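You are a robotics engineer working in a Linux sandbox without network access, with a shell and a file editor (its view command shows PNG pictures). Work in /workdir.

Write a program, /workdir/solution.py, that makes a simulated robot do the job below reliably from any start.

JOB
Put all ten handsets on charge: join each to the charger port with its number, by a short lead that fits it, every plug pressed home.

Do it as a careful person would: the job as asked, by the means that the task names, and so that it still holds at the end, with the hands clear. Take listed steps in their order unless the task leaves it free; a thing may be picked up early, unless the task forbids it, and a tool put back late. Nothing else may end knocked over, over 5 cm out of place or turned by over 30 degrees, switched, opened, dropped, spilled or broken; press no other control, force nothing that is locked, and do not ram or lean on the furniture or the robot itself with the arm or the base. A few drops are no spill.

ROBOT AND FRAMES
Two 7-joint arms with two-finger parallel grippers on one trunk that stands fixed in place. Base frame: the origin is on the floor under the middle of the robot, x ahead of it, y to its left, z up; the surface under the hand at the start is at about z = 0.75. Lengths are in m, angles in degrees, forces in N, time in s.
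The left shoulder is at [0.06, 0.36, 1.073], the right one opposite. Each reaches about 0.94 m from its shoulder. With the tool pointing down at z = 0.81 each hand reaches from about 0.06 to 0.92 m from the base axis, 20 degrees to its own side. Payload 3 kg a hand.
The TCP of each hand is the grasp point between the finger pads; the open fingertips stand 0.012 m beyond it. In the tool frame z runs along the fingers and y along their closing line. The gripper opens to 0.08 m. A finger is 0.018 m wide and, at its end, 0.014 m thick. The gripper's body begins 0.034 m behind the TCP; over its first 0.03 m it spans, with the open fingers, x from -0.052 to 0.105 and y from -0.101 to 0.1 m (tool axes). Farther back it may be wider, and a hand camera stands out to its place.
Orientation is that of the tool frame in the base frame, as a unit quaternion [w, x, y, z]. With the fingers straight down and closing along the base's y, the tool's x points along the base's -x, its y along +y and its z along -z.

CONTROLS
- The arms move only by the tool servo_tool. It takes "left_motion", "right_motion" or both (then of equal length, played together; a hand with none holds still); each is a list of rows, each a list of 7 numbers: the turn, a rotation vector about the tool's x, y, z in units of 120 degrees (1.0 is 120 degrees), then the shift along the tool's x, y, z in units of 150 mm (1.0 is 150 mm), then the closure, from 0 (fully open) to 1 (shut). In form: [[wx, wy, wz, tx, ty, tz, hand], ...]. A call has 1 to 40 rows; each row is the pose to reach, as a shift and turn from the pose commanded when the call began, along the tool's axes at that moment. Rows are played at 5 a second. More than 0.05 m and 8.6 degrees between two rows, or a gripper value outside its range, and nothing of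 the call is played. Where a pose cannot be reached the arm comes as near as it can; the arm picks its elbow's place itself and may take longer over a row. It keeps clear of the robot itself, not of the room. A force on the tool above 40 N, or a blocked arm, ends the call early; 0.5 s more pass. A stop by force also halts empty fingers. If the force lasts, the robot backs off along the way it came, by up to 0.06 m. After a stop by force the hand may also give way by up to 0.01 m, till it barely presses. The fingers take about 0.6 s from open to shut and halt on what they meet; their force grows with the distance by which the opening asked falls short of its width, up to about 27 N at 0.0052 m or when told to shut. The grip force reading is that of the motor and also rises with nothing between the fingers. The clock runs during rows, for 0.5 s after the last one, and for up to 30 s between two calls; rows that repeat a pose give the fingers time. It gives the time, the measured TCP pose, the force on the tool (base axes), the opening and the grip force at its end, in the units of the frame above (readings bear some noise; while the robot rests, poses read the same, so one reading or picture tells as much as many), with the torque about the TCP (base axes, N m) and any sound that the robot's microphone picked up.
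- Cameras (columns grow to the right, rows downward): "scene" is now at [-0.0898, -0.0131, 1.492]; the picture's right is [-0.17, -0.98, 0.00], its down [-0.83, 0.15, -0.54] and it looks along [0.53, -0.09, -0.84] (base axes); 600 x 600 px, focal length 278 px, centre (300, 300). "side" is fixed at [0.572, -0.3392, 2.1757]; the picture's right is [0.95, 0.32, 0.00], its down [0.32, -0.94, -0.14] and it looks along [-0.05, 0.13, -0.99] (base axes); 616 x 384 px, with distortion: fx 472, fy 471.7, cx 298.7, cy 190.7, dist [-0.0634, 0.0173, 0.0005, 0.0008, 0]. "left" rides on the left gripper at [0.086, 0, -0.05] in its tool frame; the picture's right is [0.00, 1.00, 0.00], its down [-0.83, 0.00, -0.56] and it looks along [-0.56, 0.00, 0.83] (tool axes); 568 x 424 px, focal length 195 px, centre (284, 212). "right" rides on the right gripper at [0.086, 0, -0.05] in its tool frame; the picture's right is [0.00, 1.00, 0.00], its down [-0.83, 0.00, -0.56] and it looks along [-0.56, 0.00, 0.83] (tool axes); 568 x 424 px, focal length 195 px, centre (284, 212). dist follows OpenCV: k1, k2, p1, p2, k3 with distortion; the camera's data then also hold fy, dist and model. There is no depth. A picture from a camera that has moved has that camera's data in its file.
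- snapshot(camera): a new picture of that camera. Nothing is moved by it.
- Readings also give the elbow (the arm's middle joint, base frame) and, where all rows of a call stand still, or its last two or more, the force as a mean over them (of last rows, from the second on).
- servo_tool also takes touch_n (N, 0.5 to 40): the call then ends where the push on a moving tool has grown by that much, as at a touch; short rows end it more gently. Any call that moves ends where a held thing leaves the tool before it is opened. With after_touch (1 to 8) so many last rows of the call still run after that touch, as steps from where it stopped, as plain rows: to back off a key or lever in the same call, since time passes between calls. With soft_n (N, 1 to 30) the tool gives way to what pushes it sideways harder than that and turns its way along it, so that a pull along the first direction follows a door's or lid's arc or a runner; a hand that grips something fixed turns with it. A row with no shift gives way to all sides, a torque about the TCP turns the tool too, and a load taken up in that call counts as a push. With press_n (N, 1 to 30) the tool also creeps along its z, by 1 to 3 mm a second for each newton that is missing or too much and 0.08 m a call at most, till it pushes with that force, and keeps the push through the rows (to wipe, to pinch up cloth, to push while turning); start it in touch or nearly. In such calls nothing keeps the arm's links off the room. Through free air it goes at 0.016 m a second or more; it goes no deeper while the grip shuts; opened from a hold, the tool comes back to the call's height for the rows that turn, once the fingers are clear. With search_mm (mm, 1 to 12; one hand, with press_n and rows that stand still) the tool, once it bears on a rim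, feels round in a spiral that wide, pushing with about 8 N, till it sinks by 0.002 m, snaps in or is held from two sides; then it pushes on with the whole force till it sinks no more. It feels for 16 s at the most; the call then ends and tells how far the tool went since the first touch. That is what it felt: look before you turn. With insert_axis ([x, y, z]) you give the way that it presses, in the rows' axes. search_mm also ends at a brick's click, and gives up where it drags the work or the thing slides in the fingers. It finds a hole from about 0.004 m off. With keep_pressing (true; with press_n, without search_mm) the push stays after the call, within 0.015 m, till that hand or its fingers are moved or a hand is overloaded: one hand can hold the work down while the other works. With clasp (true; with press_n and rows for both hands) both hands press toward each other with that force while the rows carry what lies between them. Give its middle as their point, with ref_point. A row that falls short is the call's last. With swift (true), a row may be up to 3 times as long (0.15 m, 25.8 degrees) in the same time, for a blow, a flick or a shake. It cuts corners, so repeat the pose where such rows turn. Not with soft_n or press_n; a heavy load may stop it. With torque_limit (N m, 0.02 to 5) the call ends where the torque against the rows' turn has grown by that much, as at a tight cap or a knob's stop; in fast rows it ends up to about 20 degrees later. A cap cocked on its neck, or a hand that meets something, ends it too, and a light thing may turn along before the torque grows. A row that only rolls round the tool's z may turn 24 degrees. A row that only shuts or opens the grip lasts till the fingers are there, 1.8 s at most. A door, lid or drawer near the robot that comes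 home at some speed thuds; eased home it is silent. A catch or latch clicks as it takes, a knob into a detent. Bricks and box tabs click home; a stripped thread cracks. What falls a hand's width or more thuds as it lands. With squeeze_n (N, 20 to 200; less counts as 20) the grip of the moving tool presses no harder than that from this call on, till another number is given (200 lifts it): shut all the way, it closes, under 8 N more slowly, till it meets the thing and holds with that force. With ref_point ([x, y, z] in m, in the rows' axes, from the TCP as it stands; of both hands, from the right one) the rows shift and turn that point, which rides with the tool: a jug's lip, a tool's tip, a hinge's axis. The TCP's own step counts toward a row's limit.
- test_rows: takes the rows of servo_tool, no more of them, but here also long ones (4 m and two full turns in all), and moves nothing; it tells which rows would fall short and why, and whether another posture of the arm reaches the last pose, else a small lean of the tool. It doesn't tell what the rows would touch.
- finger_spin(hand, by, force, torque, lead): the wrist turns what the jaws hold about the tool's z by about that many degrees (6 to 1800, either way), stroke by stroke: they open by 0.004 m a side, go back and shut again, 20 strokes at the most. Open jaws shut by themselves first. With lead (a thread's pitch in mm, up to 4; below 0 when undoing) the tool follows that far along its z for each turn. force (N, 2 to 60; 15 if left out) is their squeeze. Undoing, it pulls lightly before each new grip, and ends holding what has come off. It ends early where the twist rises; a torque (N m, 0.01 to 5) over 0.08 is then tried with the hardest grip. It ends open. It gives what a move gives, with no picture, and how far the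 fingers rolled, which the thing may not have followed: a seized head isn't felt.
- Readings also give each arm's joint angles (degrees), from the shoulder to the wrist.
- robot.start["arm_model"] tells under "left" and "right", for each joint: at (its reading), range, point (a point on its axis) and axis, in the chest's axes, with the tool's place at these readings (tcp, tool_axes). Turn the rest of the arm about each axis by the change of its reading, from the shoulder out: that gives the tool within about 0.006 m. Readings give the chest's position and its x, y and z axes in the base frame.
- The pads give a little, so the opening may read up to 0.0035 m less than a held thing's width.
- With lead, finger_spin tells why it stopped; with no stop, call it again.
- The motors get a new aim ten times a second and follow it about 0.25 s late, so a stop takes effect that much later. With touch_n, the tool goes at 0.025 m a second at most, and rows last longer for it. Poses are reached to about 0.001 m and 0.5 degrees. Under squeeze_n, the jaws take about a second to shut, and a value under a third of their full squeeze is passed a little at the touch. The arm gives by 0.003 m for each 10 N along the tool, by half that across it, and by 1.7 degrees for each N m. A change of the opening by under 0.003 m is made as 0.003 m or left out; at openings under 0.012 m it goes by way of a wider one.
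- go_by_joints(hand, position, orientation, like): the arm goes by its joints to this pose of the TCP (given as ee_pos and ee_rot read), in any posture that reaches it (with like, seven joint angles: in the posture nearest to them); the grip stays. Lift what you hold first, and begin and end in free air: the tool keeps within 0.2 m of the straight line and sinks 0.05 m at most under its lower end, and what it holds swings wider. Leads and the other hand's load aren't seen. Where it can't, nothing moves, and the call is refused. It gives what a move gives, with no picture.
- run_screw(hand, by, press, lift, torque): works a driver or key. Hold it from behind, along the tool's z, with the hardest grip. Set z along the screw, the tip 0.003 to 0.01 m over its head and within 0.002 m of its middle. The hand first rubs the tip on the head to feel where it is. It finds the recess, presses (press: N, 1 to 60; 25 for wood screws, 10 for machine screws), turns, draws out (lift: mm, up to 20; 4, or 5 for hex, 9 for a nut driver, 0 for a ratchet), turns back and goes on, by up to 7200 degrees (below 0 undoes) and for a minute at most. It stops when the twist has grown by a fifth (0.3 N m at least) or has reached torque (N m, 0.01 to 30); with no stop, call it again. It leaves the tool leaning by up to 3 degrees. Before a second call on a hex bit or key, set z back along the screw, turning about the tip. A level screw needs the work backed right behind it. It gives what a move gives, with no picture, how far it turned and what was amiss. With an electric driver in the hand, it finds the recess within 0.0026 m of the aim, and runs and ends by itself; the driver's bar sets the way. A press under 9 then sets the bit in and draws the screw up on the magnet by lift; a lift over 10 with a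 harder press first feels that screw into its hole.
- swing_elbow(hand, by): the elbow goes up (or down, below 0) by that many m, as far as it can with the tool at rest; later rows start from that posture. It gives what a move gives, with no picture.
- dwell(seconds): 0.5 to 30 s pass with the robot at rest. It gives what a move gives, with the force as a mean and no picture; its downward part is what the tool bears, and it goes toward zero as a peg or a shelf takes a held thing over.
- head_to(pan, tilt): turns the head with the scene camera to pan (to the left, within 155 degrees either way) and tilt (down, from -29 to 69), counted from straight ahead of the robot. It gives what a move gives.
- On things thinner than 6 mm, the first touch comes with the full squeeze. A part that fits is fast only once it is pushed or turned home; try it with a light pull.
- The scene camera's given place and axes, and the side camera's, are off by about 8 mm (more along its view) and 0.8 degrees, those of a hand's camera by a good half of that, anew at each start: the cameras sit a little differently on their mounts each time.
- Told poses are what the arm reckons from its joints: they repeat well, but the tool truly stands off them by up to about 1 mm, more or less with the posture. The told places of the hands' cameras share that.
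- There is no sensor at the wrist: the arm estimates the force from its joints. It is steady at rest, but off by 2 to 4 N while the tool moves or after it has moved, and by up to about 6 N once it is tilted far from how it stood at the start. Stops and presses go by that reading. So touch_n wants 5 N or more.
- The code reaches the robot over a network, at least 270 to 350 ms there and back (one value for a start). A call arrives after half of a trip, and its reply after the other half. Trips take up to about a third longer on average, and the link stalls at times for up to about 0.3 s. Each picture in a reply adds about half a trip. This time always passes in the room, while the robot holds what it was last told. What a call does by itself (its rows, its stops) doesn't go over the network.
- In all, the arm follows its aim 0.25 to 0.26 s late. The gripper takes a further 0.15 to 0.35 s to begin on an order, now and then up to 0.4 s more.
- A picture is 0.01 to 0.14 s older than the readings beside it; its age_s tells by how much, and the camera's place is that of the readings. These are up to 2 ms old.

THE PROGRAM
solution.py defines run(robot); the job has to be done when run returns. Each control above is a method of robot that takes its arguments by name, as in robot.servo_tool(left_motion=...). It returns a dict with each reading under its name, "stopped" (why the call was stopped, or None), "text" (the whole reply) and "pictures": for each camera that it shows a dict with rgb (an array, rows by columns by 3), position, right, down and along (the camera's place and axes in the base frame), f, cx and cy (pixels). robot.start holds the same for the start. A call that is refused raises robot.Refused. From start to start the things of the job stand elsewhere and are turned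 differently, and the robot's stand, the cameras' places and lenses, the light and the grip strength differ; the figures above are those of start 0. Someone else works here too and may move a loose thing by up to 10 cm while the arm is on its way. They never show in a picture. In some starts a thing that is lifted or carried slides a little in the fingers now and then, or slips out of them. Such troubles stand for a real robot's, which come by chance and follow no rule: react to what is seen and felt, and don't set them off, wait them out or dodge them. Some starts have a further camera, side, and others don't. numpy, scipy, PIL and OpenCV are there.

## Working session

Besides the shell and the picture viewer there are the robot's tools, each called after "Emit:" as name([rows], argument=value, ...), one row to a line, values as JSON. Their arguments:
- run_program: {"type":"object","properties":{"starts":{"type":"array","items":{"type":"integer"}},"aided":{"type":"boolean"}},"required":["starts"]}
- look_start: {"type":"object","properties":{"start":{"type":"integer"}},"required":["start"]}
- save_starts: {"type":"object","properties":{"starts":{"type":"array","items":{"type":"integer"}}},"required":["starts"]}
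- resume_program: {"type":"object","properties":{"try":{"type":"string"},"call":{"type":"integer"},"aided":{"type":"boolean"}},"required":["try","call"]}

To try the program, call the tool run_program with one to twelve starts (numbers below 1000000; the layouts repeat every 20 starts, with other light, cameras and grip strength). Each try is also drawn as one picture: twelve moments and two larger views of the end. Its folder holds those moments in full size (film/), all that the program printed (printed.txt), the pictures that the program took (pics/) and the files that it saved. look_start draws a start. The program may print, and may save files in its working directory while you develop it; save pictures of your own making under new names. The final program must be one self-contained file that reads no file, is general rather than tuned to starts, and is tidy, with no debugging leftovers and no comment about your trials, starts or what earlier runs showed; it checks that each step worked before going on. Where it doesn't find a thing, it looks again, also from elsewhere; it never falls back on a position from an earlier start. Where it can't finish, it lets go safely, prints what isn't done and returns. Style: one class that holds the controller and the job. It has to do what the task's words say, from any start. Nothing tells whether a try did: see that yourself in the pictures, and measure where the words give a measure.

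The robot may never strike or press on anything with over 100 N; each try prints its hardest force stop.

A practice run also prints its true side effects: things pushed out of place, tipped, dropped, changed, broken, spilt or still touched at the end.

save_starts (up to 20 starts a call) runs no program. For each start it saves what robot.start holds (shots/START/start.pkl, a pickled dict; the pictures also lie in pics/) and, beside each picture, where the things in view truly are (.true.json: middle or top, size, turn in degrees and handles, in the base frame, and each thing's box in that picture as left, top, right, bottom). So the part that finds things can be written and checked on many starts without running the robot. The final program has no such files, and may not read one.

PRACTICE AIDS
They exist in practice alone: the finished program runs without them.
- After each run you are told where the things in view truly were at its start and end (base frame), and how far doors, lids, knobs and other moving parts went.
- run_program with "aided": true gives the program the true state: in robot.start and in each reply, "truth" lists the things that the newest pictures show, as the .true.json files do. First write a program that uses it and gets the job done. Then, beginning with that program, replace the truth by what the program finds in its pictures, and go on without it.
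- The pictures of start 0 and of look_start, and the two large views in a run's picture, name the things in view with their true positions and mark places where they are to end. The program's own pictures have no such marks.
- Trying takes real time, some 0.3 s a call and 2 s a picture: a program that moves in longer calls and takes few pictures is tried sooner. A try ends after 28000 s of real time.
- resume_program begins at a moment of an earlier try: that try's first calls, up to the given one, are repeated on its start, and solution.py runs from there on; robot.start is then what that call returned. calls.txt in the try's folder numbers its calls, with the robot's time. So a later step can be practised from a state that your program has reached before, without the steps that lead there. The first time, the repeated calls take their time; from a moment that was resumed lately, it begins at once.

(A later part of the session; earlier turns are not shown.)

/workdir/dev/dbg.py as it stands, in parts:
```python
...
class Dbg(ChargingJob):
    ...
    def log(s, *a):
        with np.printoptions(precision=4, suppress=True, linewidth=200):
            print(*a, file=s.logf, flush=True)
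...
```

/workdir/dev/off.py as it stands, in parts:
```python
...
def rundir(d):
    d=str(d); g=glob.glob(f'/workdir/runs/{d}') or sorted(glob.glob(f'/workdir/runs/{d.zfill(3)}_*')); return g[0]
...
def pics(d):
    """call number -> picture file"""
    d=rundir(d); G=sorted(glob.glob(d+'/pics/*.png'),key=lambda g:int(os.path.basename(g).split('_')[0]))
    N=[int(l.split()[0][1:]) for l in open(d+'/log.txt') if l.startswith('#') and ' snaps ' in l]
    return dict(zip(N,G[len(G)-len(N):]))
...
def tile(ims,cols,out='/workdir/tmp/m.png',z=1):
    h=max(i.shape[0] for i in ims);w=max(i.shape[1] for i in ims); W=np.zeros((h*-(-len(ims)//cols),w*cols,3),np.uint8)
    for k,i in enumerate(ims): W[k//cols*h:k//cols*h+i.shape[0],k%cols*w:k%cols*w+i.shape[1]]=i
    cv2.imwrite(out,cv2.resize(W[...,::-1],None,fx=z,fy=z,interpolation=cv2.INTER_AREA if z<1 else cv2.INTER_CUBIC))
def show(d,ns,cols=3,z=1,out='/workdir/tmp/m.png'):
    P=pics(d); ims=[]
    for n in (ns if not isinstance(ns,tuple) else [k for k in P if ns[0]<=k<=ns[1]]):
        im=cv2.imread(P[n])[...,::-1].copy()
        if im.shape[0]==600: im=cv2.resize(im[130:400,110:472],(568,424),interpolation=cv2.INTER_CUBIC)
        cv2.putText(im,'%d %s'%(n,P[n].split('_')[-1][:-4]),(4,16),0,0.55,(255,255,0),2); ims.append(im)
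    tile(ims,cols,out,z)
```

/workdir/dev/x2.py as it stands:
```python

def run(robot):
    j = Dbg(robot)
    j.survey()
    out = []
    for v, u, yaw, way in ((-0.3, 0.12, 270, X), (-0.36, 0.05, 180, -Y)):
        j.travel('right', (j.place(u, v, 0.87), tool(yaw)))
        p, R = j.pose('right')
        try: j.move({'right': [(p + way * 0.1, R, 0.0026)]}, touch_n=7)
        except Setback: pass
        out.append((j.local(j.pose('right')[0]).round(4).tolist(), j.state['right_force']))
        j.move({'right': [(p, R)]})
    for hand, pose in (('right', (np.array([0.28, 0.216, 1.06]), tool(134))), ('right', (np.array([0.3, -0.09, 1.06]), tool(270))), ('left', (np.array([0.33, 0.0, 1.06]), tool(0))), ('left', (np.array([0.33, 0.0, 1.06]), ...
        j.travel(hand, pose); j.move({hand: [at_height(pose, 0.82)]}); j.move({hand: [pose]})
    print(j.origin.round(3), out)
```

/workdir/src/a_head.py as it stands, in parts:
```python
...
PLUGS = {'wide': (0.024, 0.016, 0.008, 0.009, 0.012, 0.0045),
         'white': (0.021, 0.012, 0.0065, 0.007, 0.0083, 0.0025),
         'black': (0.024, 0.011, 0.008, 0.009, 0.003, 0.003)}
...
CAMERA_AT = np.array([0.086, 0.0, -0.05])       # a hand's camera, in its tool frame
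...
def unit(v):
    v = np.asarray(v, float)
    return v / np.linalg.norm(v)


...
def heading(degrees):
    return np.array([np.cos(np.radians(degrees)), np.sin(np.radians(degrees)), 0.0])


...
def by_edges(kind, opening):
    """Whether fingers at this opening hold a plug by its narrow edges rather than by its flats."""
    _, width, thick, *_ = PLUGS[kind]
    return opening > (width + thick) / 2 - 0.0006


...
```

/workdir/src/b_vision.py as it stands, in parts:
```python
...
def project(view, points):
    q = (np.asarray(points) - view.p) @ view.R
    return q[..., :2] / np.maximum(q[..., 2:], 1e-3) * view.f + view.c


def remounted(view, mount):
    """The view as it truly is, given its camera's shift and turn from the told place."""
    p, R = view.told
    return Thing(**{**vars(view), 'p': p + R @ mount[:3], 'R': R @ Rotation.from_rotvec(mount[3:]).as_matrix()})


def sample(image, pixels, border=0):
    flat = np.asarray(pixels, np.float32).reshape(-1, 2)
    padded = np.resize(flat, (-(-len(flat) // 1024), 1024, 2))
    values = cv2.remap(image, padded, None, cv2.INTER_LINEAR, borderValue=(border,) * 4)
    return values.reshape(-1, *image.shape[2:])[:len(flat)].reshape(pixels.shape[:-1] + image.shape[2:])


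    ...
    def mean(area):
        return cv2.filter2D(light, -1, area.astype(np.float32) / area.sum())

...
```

View /workdir/tmp/m.png

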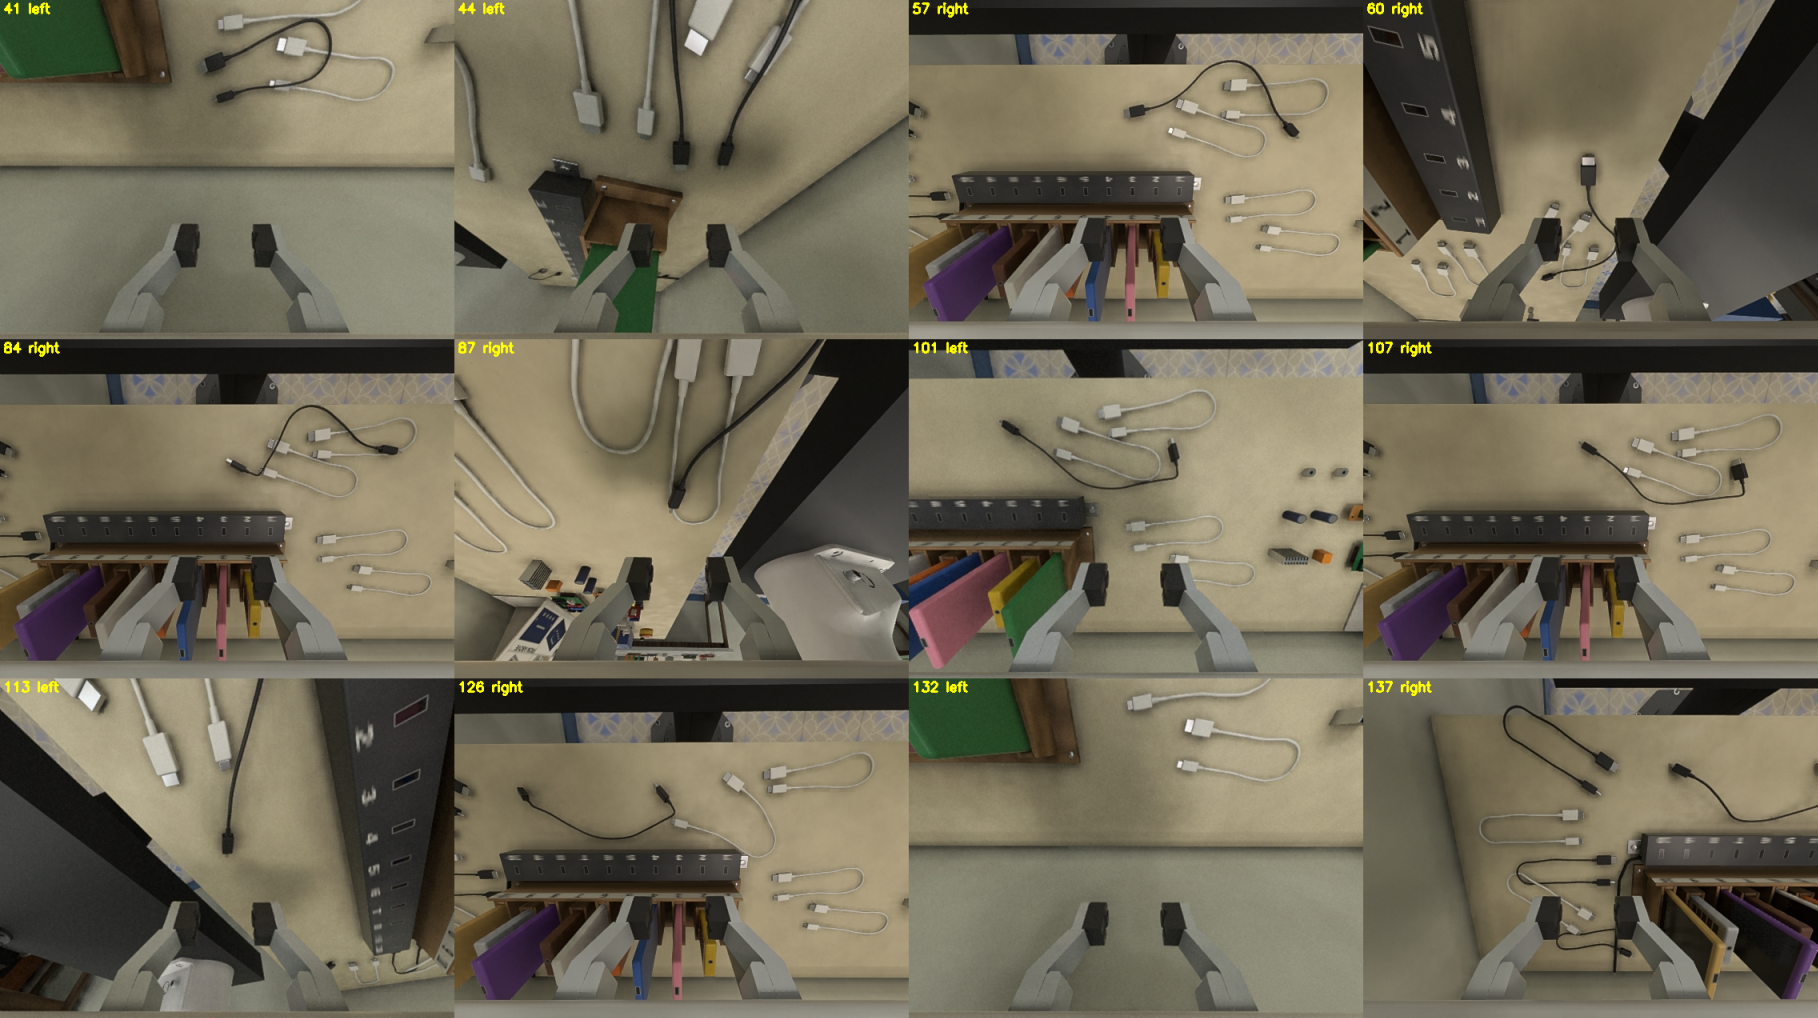

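```bash
cd /workdir; sed -n '/^#263 /,/^#287 /p' runs/026_start7/log.txt | cut -c1-230; grep VERDICT runs/026_start7/log.txt; python3 - <<'E'
exec(open('/workdir/dev/off.py').read())
P=pics('026_start7'); print([k for k in P if 240<k<300])
show('026_start7',[k for k in P if 255<=k<=290][:8],cols=3,z=1)
E
```

```text
#263 t=608.5 r=922 snaps camer=right 
<<<< scan [<w wide 0.91 (0.3749,-0.4521) 90 c45> <w white 0.85 (0.4168,-0.4517) 91 c45> <b wide 0.83 (0.4498,-0.3978) 90 c45> <b black edge 0.80 (0.4902,-0.4004) 90 c45> <b black edge 0.72 (0.3060,-0.3100) 245 c7>] [None None]
<<< choose_plug <b black edge 0.72 (0.3060,-0.3100) 245 c7> [None None]
>>> fetch [<b black edge 0.72 (0.3060,-0.3100) 245 c7> right]
>>>> look_closely [left <b black edge 0.72 (0.3060,-0.3100) 245 c7> <>]
#264 t=613.9 r=931 servo right=3 | p=[0.4258, -0.4334, 1.0591] w=0.0319 F=[2.1, 1.1, -0.5] q=[8, -18, -17, 137, -8, 81, -4] 
#265 t=616.2 r=934 go_by hand=right | p=[0.3599, -0.3999, 1.4001] w=0.0319 F=[0.1, 1.2, -0.7] q=[-5, -34, -2, 101, -1, 113, -56] 
#266 t=621.4 r=937 servo left_=21 | p=[0.3265, -0.089, 1.1616] w=0.0317 F=[-0.6, 2.8, -0.1] q=[158, -54, -69, 109, -49, 95, -112] 
#267 t=627.5 r=941 servo left_=9 | p=[0.3122, -0.2983, 1.0608] w=0.0317 F=[-2.7, 2.3, -1.3] q=[57, 30, 16, 79, -8, 72, -200] 
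#268 t=629.4 r=943 servo left_=5 | p=[0.3122, -0.2989, 0.8384] w=0.0317 F=[-1.3, -0.2, 0.5] q=[57, 45, 15, 88, -15, 48, -197] 
#269 t=629.4 r=944 snaps camer=left 
<<<< look_closely <b black 0.79 (0.3097,-0.3059) 241 c13> [None None]
#270 t=636.7 r=957 servo left_=21 | p=[0.3133, -0.2967, 0.8373] w=0.0348 F=[-2.7, 0.0, -0.1] q=[81, 45, -14, 89, 14, 48, -54]  heard: pop
#271 t=641.9 r=963 servo left_=21 | p=[0.3151, -0.2957, 0.7827] w=0.0348 F=[-2.1, 1.1, 2.6] q=[97, 57, -36, 86, 40, 50, 70] 
#272 t=644.9 r=965 servo touch=14 left_=7 | p=[0.3156, -0.2961, 0.7644] w=0.0348 F=[-3.6, -1.4, 0.6] q=[96, 59, -34, 84, 40, 49, 69] 
#273 t=646.3 r=966 servo left_=1 | p=[0.3155, -0.2961, 0.7642] w=0.0121 F=[-3.4, -1.0, 0.8] q=[96, 59, -34, 84, 40, 49, 69] 
#274 t=652.7 r=975 servo left_=27 | p=[0.3333, -0.3482, 1.0599] w=0.0121 F=[-1.4, 0.5, -0.1] q=[83, 47, -26, 54, 19, 83, -23] 
#275 t=656.0 r=979 servo left_=12 | p=[0.3079, -0.1487, 0.7855] w=0.0121 F=[-2.9, -0.7, -0.6] q=[90, 34, -24, 122, 28, 29, -40] 
#276 t=657.9 r=981 servo touch=14 left_=5 | p=[0.3066, -0.1485, 0.7648] w=0.0121 F=[-2.1, 0.0, -0.2] q=[88, 37, -22, 120, 29, 28, -41] 
#277 t=659.4 r=983 servo left_=1 | p=[0.3066, -0.1485, 0.7648] w=0.0251 F=[-1.4, 0.1, 0.2] q=[88, 37, -22, 120, 29, 28, -41] 
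>>>> scan [right front]
#278 t=661.9 r=986 servo left_=7 | p=[0.3064, -0.1482, 1.0604] w=0.0251 F=[-1.9, 0.3, -1.9] q=[98, 4, -34, 116, 3, 61, -23] 
#279 t=665.9 r=992 go_by hand=left | p=[0.3604, 0.3995, 1.4003] w=0.0251 F=[-2.8, -0.5, -0.1] q=[-5, -34, -1, 101, -1, 113, -57] 
#280 t=668.4 r=995 servo right=8 | p=[0.4246, -0.4335, 1.0598] w=0.0319 F=[1.1, 0.6, -1.2] q=[-15, -17, 6, 137, -2, 81, -10] 
#281 t=669.8 r=996 servo right=3 | p=[0.4268, -0.4328, 0.9336] w=0.0319 F=[2.4, 1.1, -0.2] q=[-15, -6, 5, 145, -3, 60, -8] 
#282 t=669.8 r=996 snaps camer=right 
<<<< scan [<w wide 0.92 (0.3748,-0.4522) 91 c45> <w white 0.86 (0.4171,-0.4519) 91 c45> <b wide 0.84 (0.4496,-0.3985) 91 c45> <b black edge 0.79 (0.4902,-0.4016) 89 c45>] [None None]
>>> choose_plug [black 1]
>>>> scan [front 0]
#283 t=676.4 r=1003 servo right=12 | p=[0.3957, -0.0549, 1.0599] w=0.0319 F=[1.6, 0.8, -0.4] q=[4, -7, 33, 125, 16, 78, 30] 
#284 t=678.4 r=1004 go_by hand=right | p=[0.3963, -0.0555, 1.0597] w=0.0319 F=[3.0, 1.4, 0.9] q=[27, -6, 10, 126, 13, 77, 32] 
#285 t=679.9 r=1005 servo right=3 | p=[0.3952, -0.0538, 0.9443] w=0.0319 F=[1.3, 0.6, 0.8] q=[27, 3, 11, 133, 14, 60, 30] 
#286 t=679.9 r=1006 snaps camer=right 
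<<<< scan [<b black edge 0.89 (0.3064,-0.1381) 43 c30> <w wide 0.88 (0.2836,0.0815) 278 c20> <w white 0.88 (0.3057,0.0897) 273 c18> <w white edge 0.68 (0.2599,0.1949) 107 c19>] [None None]
<<< choose_plug <b black edge 0.89 (0.3064,-0.1381) 43 c30> [None None]
>>> fetch [<b black edge 0.89 (0.3064,-0.1381) 43 c30> right]
>>>> look_closely [left <b black edge 0.89 (0.3064,-0.1381) 43 c30> <>]
#287 t=684.5 r=1010 servo right=3 | p=[0.3958, -0.0522, 1.0592] w=0.0319 F=[1.4, 2.2, -1.3] q=[26, -6, 11, 125, 14, 77, 32] 
< VERDICT 9w:790/1 9r:883/0
< VERDICT 9w:790/1 9r:884/0
< VERDICT 9w:790/1 9r:884/0
< VERDICT 8w:790/0 8n:914/0 9w:790/1 9r:884/0
[251, 256, 260, 263, 269, 282, 286, 292]
```

View /workdir/tmp/m.png

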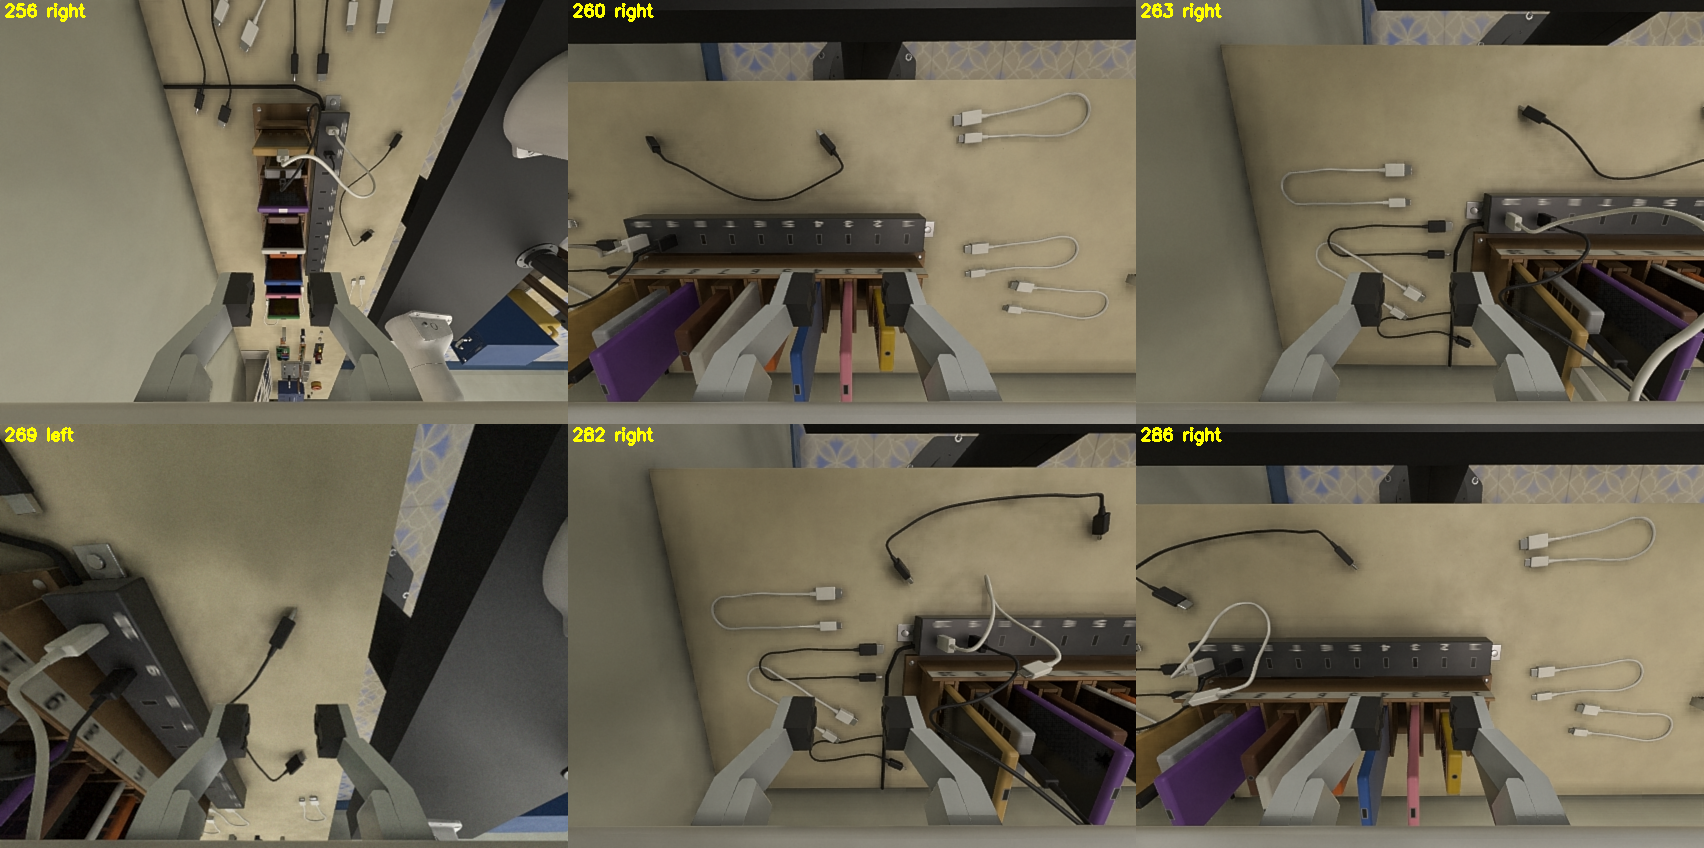

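```bash
cd /workdir; cat tmp/x1.py; echo; cat tmp/x2.py; sed -n '/^#628 /,/^#679 /p' runs/026_start7/log.txt | cut -c1-250 | sed 's/ q=\[[^]]*\]//' | head -70
```

```text
exec(open('/workdir/dev/off.py').read())
run=sys.argv[1]; ns=[int(a) for a in sys.argv[2:]]
V=[v for v in views(run,'find_free_end')]
print([v.n for v in V])
V=[v for v in V if v.n in ns]
ims=[]
for v in V:
    im=v.rgb[:300].copy(); cv2.putText(im,str(v.n),(4,16),0,0.55,(255,255,0),2); ims.append(im)
if ims: tile(ims,3)

exec(open('/workdir/dev/off.py').read())
# pictures just before press_home, with the outcome
ims=[]
for run in sys.argv[1:]:
    P=pics(run); L=open(rundir(run)+'/log.txt').read().split('\n')
    for i,l in enumerate(L):
        if l.lstrip('>').startswith(' press_home') and l.startswith('>'):
            n=int(L[i+1].split()[0][1:]); k=i+2; res=''
            while k<len(L) and L[k].startswith('#') and (' servo ' in L[k]):
                if 'press=' in L[k]: res+='S' if 'snap' in L[k] else 'n'
                if 'S' in res: break
                k+=1
            w=L[i+2].split('w=')[1][:6] if 'w=' in L[i+2] else ''
            im=cv2.imread(P[n])[...,::-1][185:335,214:354].copy(); im=cv2.resize(im,None,fx=1.5,fy=1.5,interpolation=cv2.INTER_CUBIC)
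            cv2.putText(im,'%s:%d %s %s'%(run.split('start')[1],n,w[3:],res),(4,16),0,0.55,(255,255,0) if 'S' in res else (255,0,0),2); ims.append((l.split('[')[1][:4],im))
tile([i for h,i in ims if h=='left'],9,'/workdir/tmp/m.png'); tile([i for h,i in ims if h=='righ'],8,'/workdir/tmp/m2.png')
#628 t=1524.2 r=2370 servo left_=9 | p=[0.3769, -0.1344, 0.9299] w=0.0262 F=[-2.1, -0.8, -0.3] 
> plug_in_small [<slot 5>]
>> find_free_end [<slot 5>]
#629 t=1526.9 r=2374 servo left_=9 | p=[0.3756, -0.0351, 1.0605] w=0.0321 F=[-1.7, 2.1, 0.8] 
#630 t=1528.4 r=2376 servo left_=3 | p=[0.3755, -0.0334, 0.9534] w=0.0321 F=[-0.9, 1.5, -0.2] 
#631 t=1528.4 r=2377 snaps camer=left 
<< find_free_end <b black 0.83 (0.3374,-0.0542) 173 c37> [None None]
>> pick [left <b black 0.83 (0.3374,-0.0542) 173 c37> 0.900]
>>> look_closely [left <b black 0.83 (0.3374,-0.0542) 173 c37> <>]
#632 t=1531.3 r=2380 servo left_=6 | p=[0.3359, -0.0543, 1.0604] w=0.0321 F=[-1.6, 1.2, -0.2] 
#633 t=1533.2 r=2381 servo left_=5 | p=[0.3339, -0.0547, 0.8384] w=0.0321 F=[-2.5, 1.9, -0.3] 
#634 t=1533.2 r=2382 snaps camer=left 
<<< look_closely <b black 0.83 (0.3396,-0.0550) 175 c25> [None None]
#635 t=1536.2 r=2385 servo left_=4 | p=[0.3376, -0.0541, 0.7828] w=0.0202 F=[-1.0, 1.3, -0.1] 
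#636 t=1538.4 r=2387 servo touch=14 left_=7 | p=[0.338, -0.0546, 0.7635] w=0.0202 F=[-1.4, 1.0, 0.8] 
#637 t=1539.9 r=2389 servo left_=1 | p=[0.338, -0.0545, 0.7635] w=0.0099 F=[-1.5, 0.8, 0.8] 
<< pick True [<held black face [-0.0017  0.      0.0095] w 0.0099> None]
#638 t=1546.4 r=2404 servo left_=16 | p=[0.3396, -0.0254, 0.8831] w=0.0099 F=[-2.5, 1.2, -1.4] 
>> hand_over [left]
#639 t=1549.0 r=2409 go_by hand=right | p=[0.3515, -0.0722, 1.0598] w=0.0321 F=[2.2, -1.0, -2.3] 
#640 t=1551.4 r=2415 servo right=8 | p=[0.3471, -0.0511, 0.911] w=0.0321 F=[0.0, 1.2, -1.0] 
#641 t=1552.9 r=2417 servo touch=10 right=3 | p=[0.3452, -0.0464, 0.9008] w=0.0321 F=[0.6, 0.8, 0.7] 
#642 t=1554.3 r=2420 servo right=1 | p=[0.3446, -0.0458, 0.9011] w=0.0099 F=[-1.1, 1.1, 1.1] 
#643 t=1555.8 r=2423 servo left_=1 | p=[0.3393, -0.0254, 0.8827] w=0.0319 F=[-1.5, 1.3, -1.2] 
#644 t=1557.8 r=2428 servo left_=6 | p=[0.323, 0.037, 0.9711] w=0.0319 F=[-2.6, -0.8, -1.2] 
#645 t=1559.3 r=2433 servo left_=3 | p=[0.3465, 0.0082, 1.0605] w=0.0319 F=[-2.2, 1.7, -1.2] 
#646 t=1563.1 r=2439 go_by hand=left | p=[0.3595, 0.4008, 1.4007] w=0.0319 F=[-1.2, -1.6, 0.5] 
<< hand_over None [None <held black face [ 0.0006 -0.      0.0246] w 0.0099>]
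#647 t=1567.2 r=2451 servo right=16 | p=[0.5079, -0.1344, 0.9597] w=0.0099 F=[0.8, 0.1, -0.9] 
>> press_home [right [ 0.5072 -0.1343  0.874 ] 180]
#648 t=1567.2 r=2453 snaps camer=right 
#649 t=1570.2 r=2461 servo right=8 | p=[0.5081, -0.1344, 0.9124] w=0.0099 F=[2.2, 0.5, -0.1] 
#650 t=1588.0 r=2514 servo right=10 press=20 searc=5 | p=[0.5132, -0.1318, 0.9039] w=0.0101 F=[-2.7, 2.8, 5.9]  the right : [0.005, 0.0022, -0.0026]
#651 t=1589.0 r=2517 servo right=1 | p=[0.5134, -0.1319, 0.904] w=0.0099 F=[-1.9, 1.4, 2.7] 
#652 t=1592.9 r=2527 servo right=15 press=22 | p=[0.5166, -0.1324, 0.9014] w=0.0099 F=[3.1, -1.4, 20.3] 
#653 t=1593.9 r=2529 servo right=1 | p=[0.515, -0.1327, 0.9022] w=0.0099 F=[3.2, 0.6, 7.3] 
#654 t=1595.5 r=2533 servo right=4 | p=[0.5137, -0.1323, 0.9169] w=0.0099 F=[2.4, 0.6, -0.4] 
#655 t=1596.8 r=2537 servo right=2 | p=[0.5086, -0.1343, 0.9127] w=0.0099 F=[2.8, 2.2, -1.3] 
#656 t=1614.8 r=2588 servo right=10 press=20 searc=5 | p=[0.5066, -0.1394, 0.9022] w=0.0099 F=[4.5, 0.1, 6.8]  the right : [-0.0025, -0.0054, 0.0003]
#657 t=1615.9 r=2591 servo right=1 | p=[0.5057, -0.1387, 0.9025] w=0.0099 F=[2.6, 0.7, 3.3] 
#658 t=1617.5 r=2596 servo right=4 | p=[0.5041, -0.1388, 0.9181] w=0.0099 F=[2.8, 0.7, -1.0] 
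#659 t=1618.8 r=2598 servo right=2 | p=[0.5072, -0.1345, 0.9123] w=0.0099 F=[1.3, 0.5, 0.1] 
#660 t=1636.7 r=2634 servo right=10 press=20 searc=5 | p=[0.5144, -0.1316, 0.9019] w=0.0099 F=[-2.9, -5.9, 9.4]  the right : [0.0072, 0.0022, -0.0026]
#661 t=1637.8 r=2636 servo right=1 | p=[0.5158, -0.1316, 0.9027] w=0.0099 F=[2.0, -5.3, 3.3] 
#662 t=1641.7 r=2643 servo right=15 press=22 | p=[0.5168, -0.1309, 0.9008] w=0.0101 F=[-0.6, -8.1, 18.9] 
#663 t=1642.7 r=2644 servo right=1 | p=[0.5168, -0.1311, 0.9012] w=0.0101 F=[3.6, -5.5, 4.7] 
#664 t=1644.3 r=2647 servo right=4 | p=[0.5151, -0.1285, 0.918] w=0.0101 F=[1.1, 0.2, -1.2] 
#665 t=1645.8 r=2649 servo right=3 | p=[0.5095, -0.1345, 0.9125] w=0.0101 F=[2.4, 1.2, -0.2] 
#666 t=1664.0 r=2677 servo right=10 press=20 searc=5 | p=[0.5156, -0.136, 0.897] w=0.0101 F=[1.6, 4.3, 6.9]  the right : [0.0056, -0.0017, 0.0]
#667 t=1665.0 r=2678 servo right=1 | p=[0.5145, -0.1374, 0.8972] w=0.0101 F=[2.6, 2.6, 1.2] 
#668 t=1667.0 r=2681 servo right=5 | p=[0.5142, -0.1384, 0.9184] w=0.0101 F=[1.6, 1.8, 2.3] 
#669 t=1668.8 r=2683 servo right=4 | p=[0.5061, -0.1339, 0.9126] w=0.0101 F=[1.0, 1.5, -0.2] 
#670 t=1686.6 r=2709 servo right=10 press=20 searc=5 | p=[0.5099, -0.1339, 0.9018] w=0.0101 F=[6.5, 0.7, 5.9]  the right : [0.0036, -0.0002, -0.0019]
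#671 t=1687.7 r=2711 servo right=1 | p=[0.5098, -0.1338, 0.9023] w=0.0101 F=[7.6, 2.0, 1.0] 
#672 t=1691.5 r=2717 servo right=15 press=22 | p=[0.5102, -0.133, 0.9009] w=0.0101 F=[7.5, -2.6, 19.6] 
#673 t=1692.5 r=2719 servo right=1 | p=[0.5099, -0.133, 0.9012] w=0.0101 F=[7.6, 1.3, 3.5] 
#674 t=1694.1 r=2721 servo right=4 | p=[0.5071, -0.133, 0.9167] w=0.0101 F=[0.0, 1.6, -0.8] 
#675 t=1696.1 r=2724 servo right=5 | p=[0.5103, -0.1342, 0.9128] w=0.0101 F=[2.2, 0.3, 0.2] 
#676 t=1714.7 r=2770 servo right=10 press=20 searc=5 | p=[0.5072, -0.1398, 0.8942] w=0.0101 F=[6.0, 1.6, 6.3]  the right : [-0.0032, -0.0057, 0.0]
#677 t=1715.8 r=2774 servo right=1 | p=[0.5056, -0.1394, 0.8943] w=0.0101 F=[3.6, 3.0, 2.0] 
#678 t=1717.6 r=2779 servo right=5 | p=[0.505, -0.1387, 0.9183] w=0.0101 F=[0.3, 1.3, -0.6] 
!!! SETBACK in press_home the plug did not go home
> recover [<slot 5>]
#679 t=1718.7 r=2781 servo left_=1 | p=[0.3599, 0.4001, 1.4004] w=0.0319 F=[-2.8, 0.8, -0.5] 
```

```bash
cd /workdir; python3 tmp/x2.py 026_start7 026_start13 026_start10 026_start6; python3 - <<'E'
exec(open('/workdir/dev/off.py').read())
show('026_start7',[631,634,648],cols=3,z=1)
E
```

```text
(no output)
```

View /workdir/tmp/m2.png

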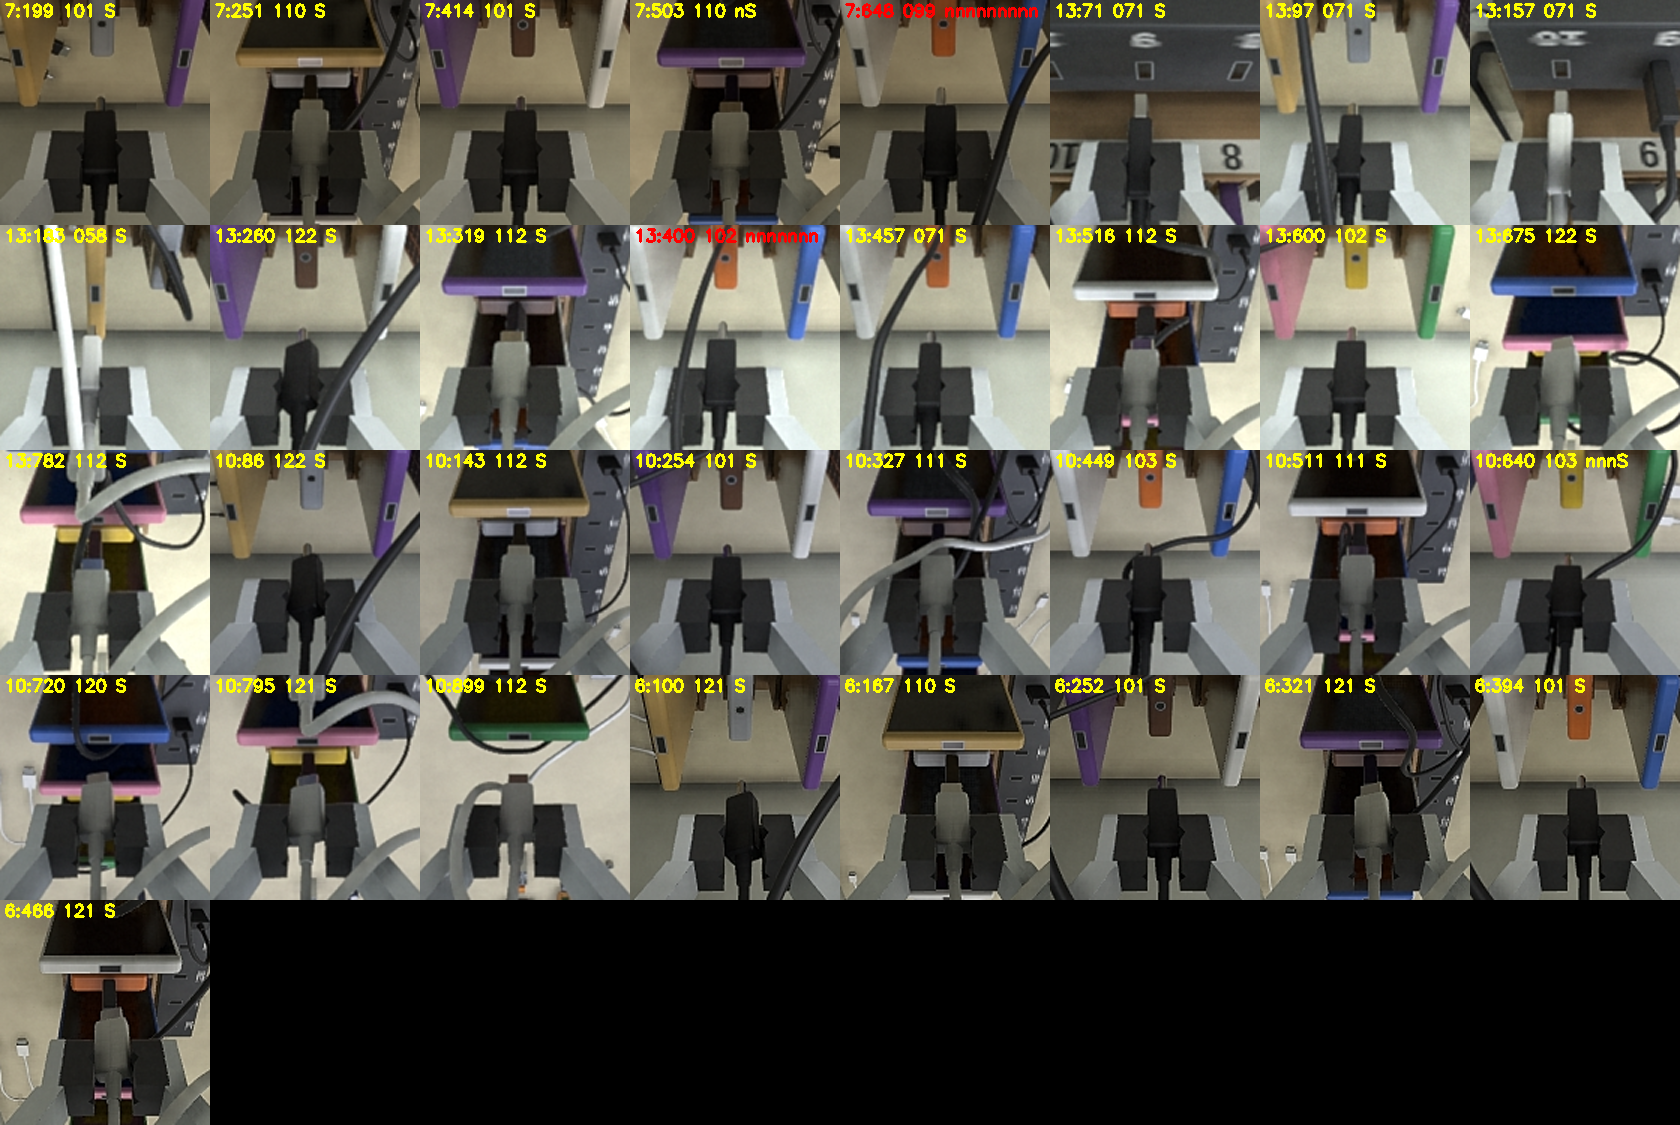

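View /workdir/tmp/m.png

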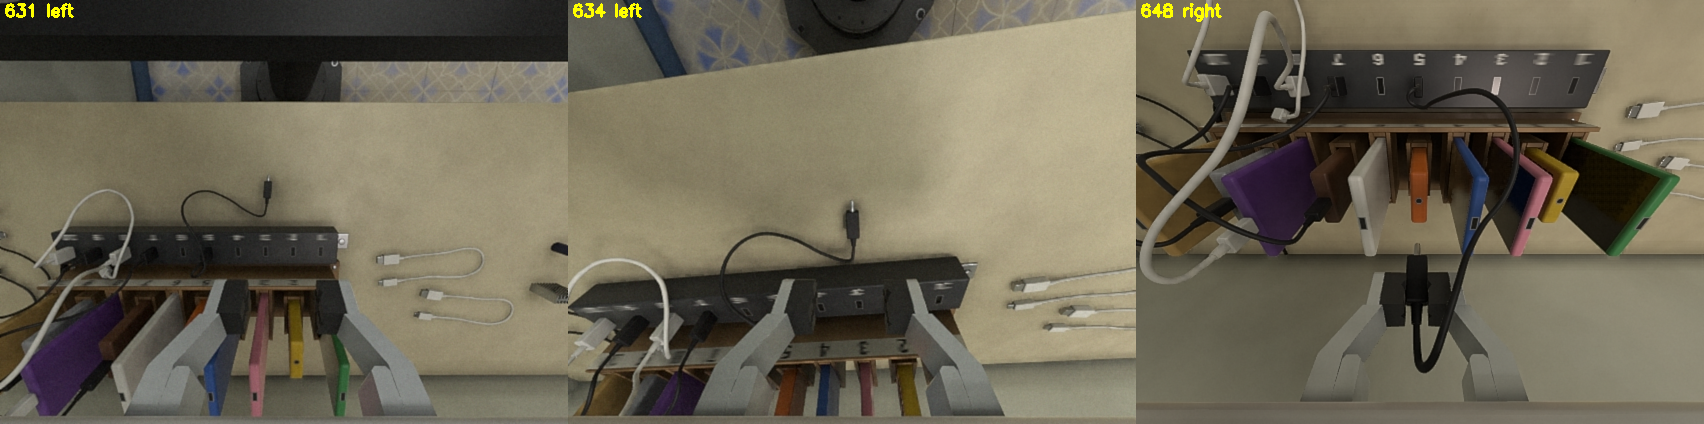

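```bash
cd /workdir; cat > tmp/z5.py <<'E'
exec(open('/workdir/dev/off.py').read())
CAM=np.column_stack([[0,1,0],[-0.83,0,-0.56],[-0.56,0,0.83]])
S=[]
for run in sys.argv[1:]:
    P=pics(run); L=open(rundir(run)+'/log.txt').read().split('\n')
    for i,l in enumerate(L):
        if l.lstrip('>').startswith(' press_home') and l.startswith('>'):
            n=int(L[i+1].split()[0][1:]); hand=l.split('[')[1].split()[0]; yaw=int(l.split()[-1][:-1])
            st=pickle.load(open(rundir(run)+'/s%04d.pkl'%(n-1),'rb')); held=st['held'][hand]
            cam=json.load(open(P[n][:-4]+'.json'))
            rows=[]
            for k in range(i+2,i+60):
                if not L[k].startswith('#') or ' servo ' not in L[k]: break
                rows.append(L[k])
                if 'snap' in L[k]: break
            pos=lambda s:np.array(eval(re.search(r'p=(\[[^\]]*\])',s)[1]))
            first=[r for r in rows if 'searc' in r][0]
            went=pos(first)-pos(rows[0]); 
            prev=[x for x in L[:i] if x.startswith('#') and 'p=[' in x][-1]
            S.append(dict(run=run,n=n,hand=hand,yaw=yaw,held=held,mount=st['mount'][hand],cam=cam,rgb=cv2.imread(P[n])[...,::-1].copy(),went=went,ok='snap' in first,p=pos(prev),syaw=st['yaw']))
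pickle.dump(S,open('/workdir/tmp/inhand.pkl','wb')); print(len(S),S[0]['cam'])
E
python3 tmp/z5.py 026_start7 026_start13 026_start10 026_start6 022_start1 022_start13 022_start2 022_start4
```

```text
Traceback (most recent call last):
  File "/workdir/tmp/z5.py", line 9, in <module>
    st=pickle.load(open(rundir(run)+'/s%04d.pkl'%(n-1),'rb')); held=st['held'][hand]
                   ~~~~^^^^^^^^^^^^^^^^^^^^^^^^^^^^^^^^^^^^^
FileNotFoundError: [Errno 2] No such file or directory: '/workdir/runs/022_start1/s0073.pkl'
```

```bash
cd /workdir; python3 tmp/z5.py 026_start7 026_start13 026_start10 026_start6
cat > tmp/z6.py <<'E'
exec(open('/workdir/dev/off.py').read())
S=pickle.load(open('/workdir/tmp/inhand.pkl','rb'))
CAM=np.column_stack([[0,1,0],unit([-0.83,0,-0.56]),unit([-0.56,0,0.83])])
ims=[]
for s in S:
    h=s['held']
    if h.kind=='wide': continue
    c=s['cam']; v=remounted(Thing(f=c['f'],c=np.array([c['cx'],c['cy']])-0.5,told=(CAMERA_AT,CAM)),s['mount'])
    L,w,t=PLUGS[h.kind][:3]; half=(t if by_edges(h.kind,h.width) else w)/2
    up=np.cross(Y,h.along)
    slips=np.arange(-30,31,1.0); pads=Z*0.006
    grey=np.log(s['rgb'].astype(np.float32)+10)
    def line(sl,d):
        T=Rotation.from_rotvec(Y*np.radians(sl))
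        pts=np.array([h.face+up*half+h.along*a+Y*b for a in d for b in (-0.002,-0.001,0,0.001,0.002)])
        return sample(grey,project(v,pads+T.apply(pts-pads))).mean(0)
    sc=np.array([np.linalg.norm(line(sl,[0.0005,0.001,0.0015])-line(sl,[-0.0005,-0.001,-0.0015]))-2*np.linalg.norm(line(sl,[-0.001,-0.002])-line(sl,[-0.004,-0.005])) for sl in slips])
    best=slips[sc.argmax()]
    cam=heading(s['syaw']+s['yaw'])
    print(s['run'][9:],s['n'],h.kind,s['yaw'],'w%.4f'%h.width,'slip %d (%.2f)'%(best,sc.max()),'tip off by search %.1f side %.1f'%(-1000*s['went']@cam,1000*s['went']@np.cross(Z,cam)),s['ok'])
    im=cv2.resize(s['rgb'][225:305,249:319],None,fx=3,fy=3,interpolation=cv2.INTER_CUBIC)
    for sl,col in ((0,(0,255,0)),(best,(255,0,0))):
        q=(project(v,pads+Rotation.from_rotvec(Y*np.radians(sl)).apply(h.face+up*half-pads))-[249,225]+0.5)*3-0.5
        cv2.line(im,(int(q[0])+20,int(q[1])),(int(q[0])+35,int(q[1])),col,1)
    cv2.putText(im,'%s:%d %d'%(s['run'][9:],s['n'],best),(4,16),0,0.55,(255,255,0),2); ims.append(im)
tile(ims,8)
E
python3 tmp/z6.py
```

```text
63 {'position': [0.3284, -0.285, 0.8398], 'right': [0.0026, 1.0, -0.0037], 'down': [0.5819, 0.0015, 0.8132], 'along': [0.8132, -0.0043, -0.5819], 'f': 194.8, 'cx': 284.0, 'cy': 212.0, 'age_s': 0.024}
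7 199 black 180 w0.0101 slip -6 (1.01) tip off by search 1.5 side 0.4 True
7 251 white 270 w0.0110 slip 29 (0.01) tip off by search 1.3 side 0.0 True
7 414 black 180 w0.0101 slip -9 (0.90) tip off by search 1.3 side 0.8 True
7 503 white 270 w0.0112 slip 2 (0.76) tip off by search 3.1 side 1.4 False
7 648 black 180 w0.0099 slip 1 (1.70) tip off by search 5.1 side -2.6 False
13 97 black 180 w0.0071 slip -7 (0.91) tip off by search 2.1 side -0.1 True
13 183 white 180 w0.0058 slip 24 (0.33) tip off by search 1.1 side -0.0 True
13 260 black 180 w0.0122 slip -4 (0.85) tip off by search 0.9 side -0.7 True
13 319 white 270 w0.0112 slip 2 (0.67) tip off by search -2.5 side 0.4 True
13 400 black 180 w0.0102 slip 6 (1.09) tip off by search 2.5 side -5.1 False
13 457 black 180 w0.0075 slip -10 (1.13) tip off by search 2.3 side -0.0 True
13 516 white 270 w0.0112 slip -3 (0.91) tip off by search -1.1 side -0.6 True
13 600 black 180 w0.0102 slip -1 (1.18) tip off by search 3.7 side 1.3 True
13 675 white 270 w0.0122 slip 30 (1.14) tip off by search -0.6 side 0.3 True
13 782 white 270 w0.0112 slip 7 (0.56) tip off by search 0.7 side 0.6 True
10 86 black 180 w0.0122 slip 16 (1.44) tip off by search -2.3 side -1.8 True
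10 143 white 270 w0.0112 slip 24 (0.06) tip off by search 1.0 side -0.2 True
10 254 black 180 w0.0101 slip 9 (0.95) tip off by search 1.1 side -1.0 True
10 327 white 270 w0.0111 slip 26 (0.48) tip off by search 1.3 side -0.5 True
10 449 black 180 w0.0103 slip 5 (0.88) tip off by search 1.4 side -1.2 True
10 511 white 270 w0.0111 slip 28 (1.20) tip off by search 0.6 side 0.4 True
10 640 black 180 w0.0103 slip -12 (1.30) tip off by search -7.3 side -0.8 False
10 720 white 270 w0.0120 slip 25 (0.26) tip off by search 1.6 side -0.5 True
10 795 white 270 w0.0121 slip 29 (0.54) tip off by search -2.0 side -0.4 True
10 899 white 270 w0.0112 slip 17 (0.95) tip off by search 1.3 side -0.1 True
6 100 black 180 w0.0121 slip -4 (0.98) tip off by search -0.9 side 0.3 True
6 167 white 270 w0.0110 slip 9 (0.08) tip off by search -0.2 side -0.9 True
6 252 black 180 w0.0101 slip 3 (1.05) tip off by search 0.8 side -0.6 True
6 321 white 270 w0.0121 slip 3 (0.30) tip off by search -1.8 side -0.5 True
6 394 black 180 w0.0101 slip 3 (0.97) tip off by search -0.3 side -0.8 True
6 466 white 270 w0.0121 slip 3 (0.36) tip off by search -3.3 side -0.6 True
```

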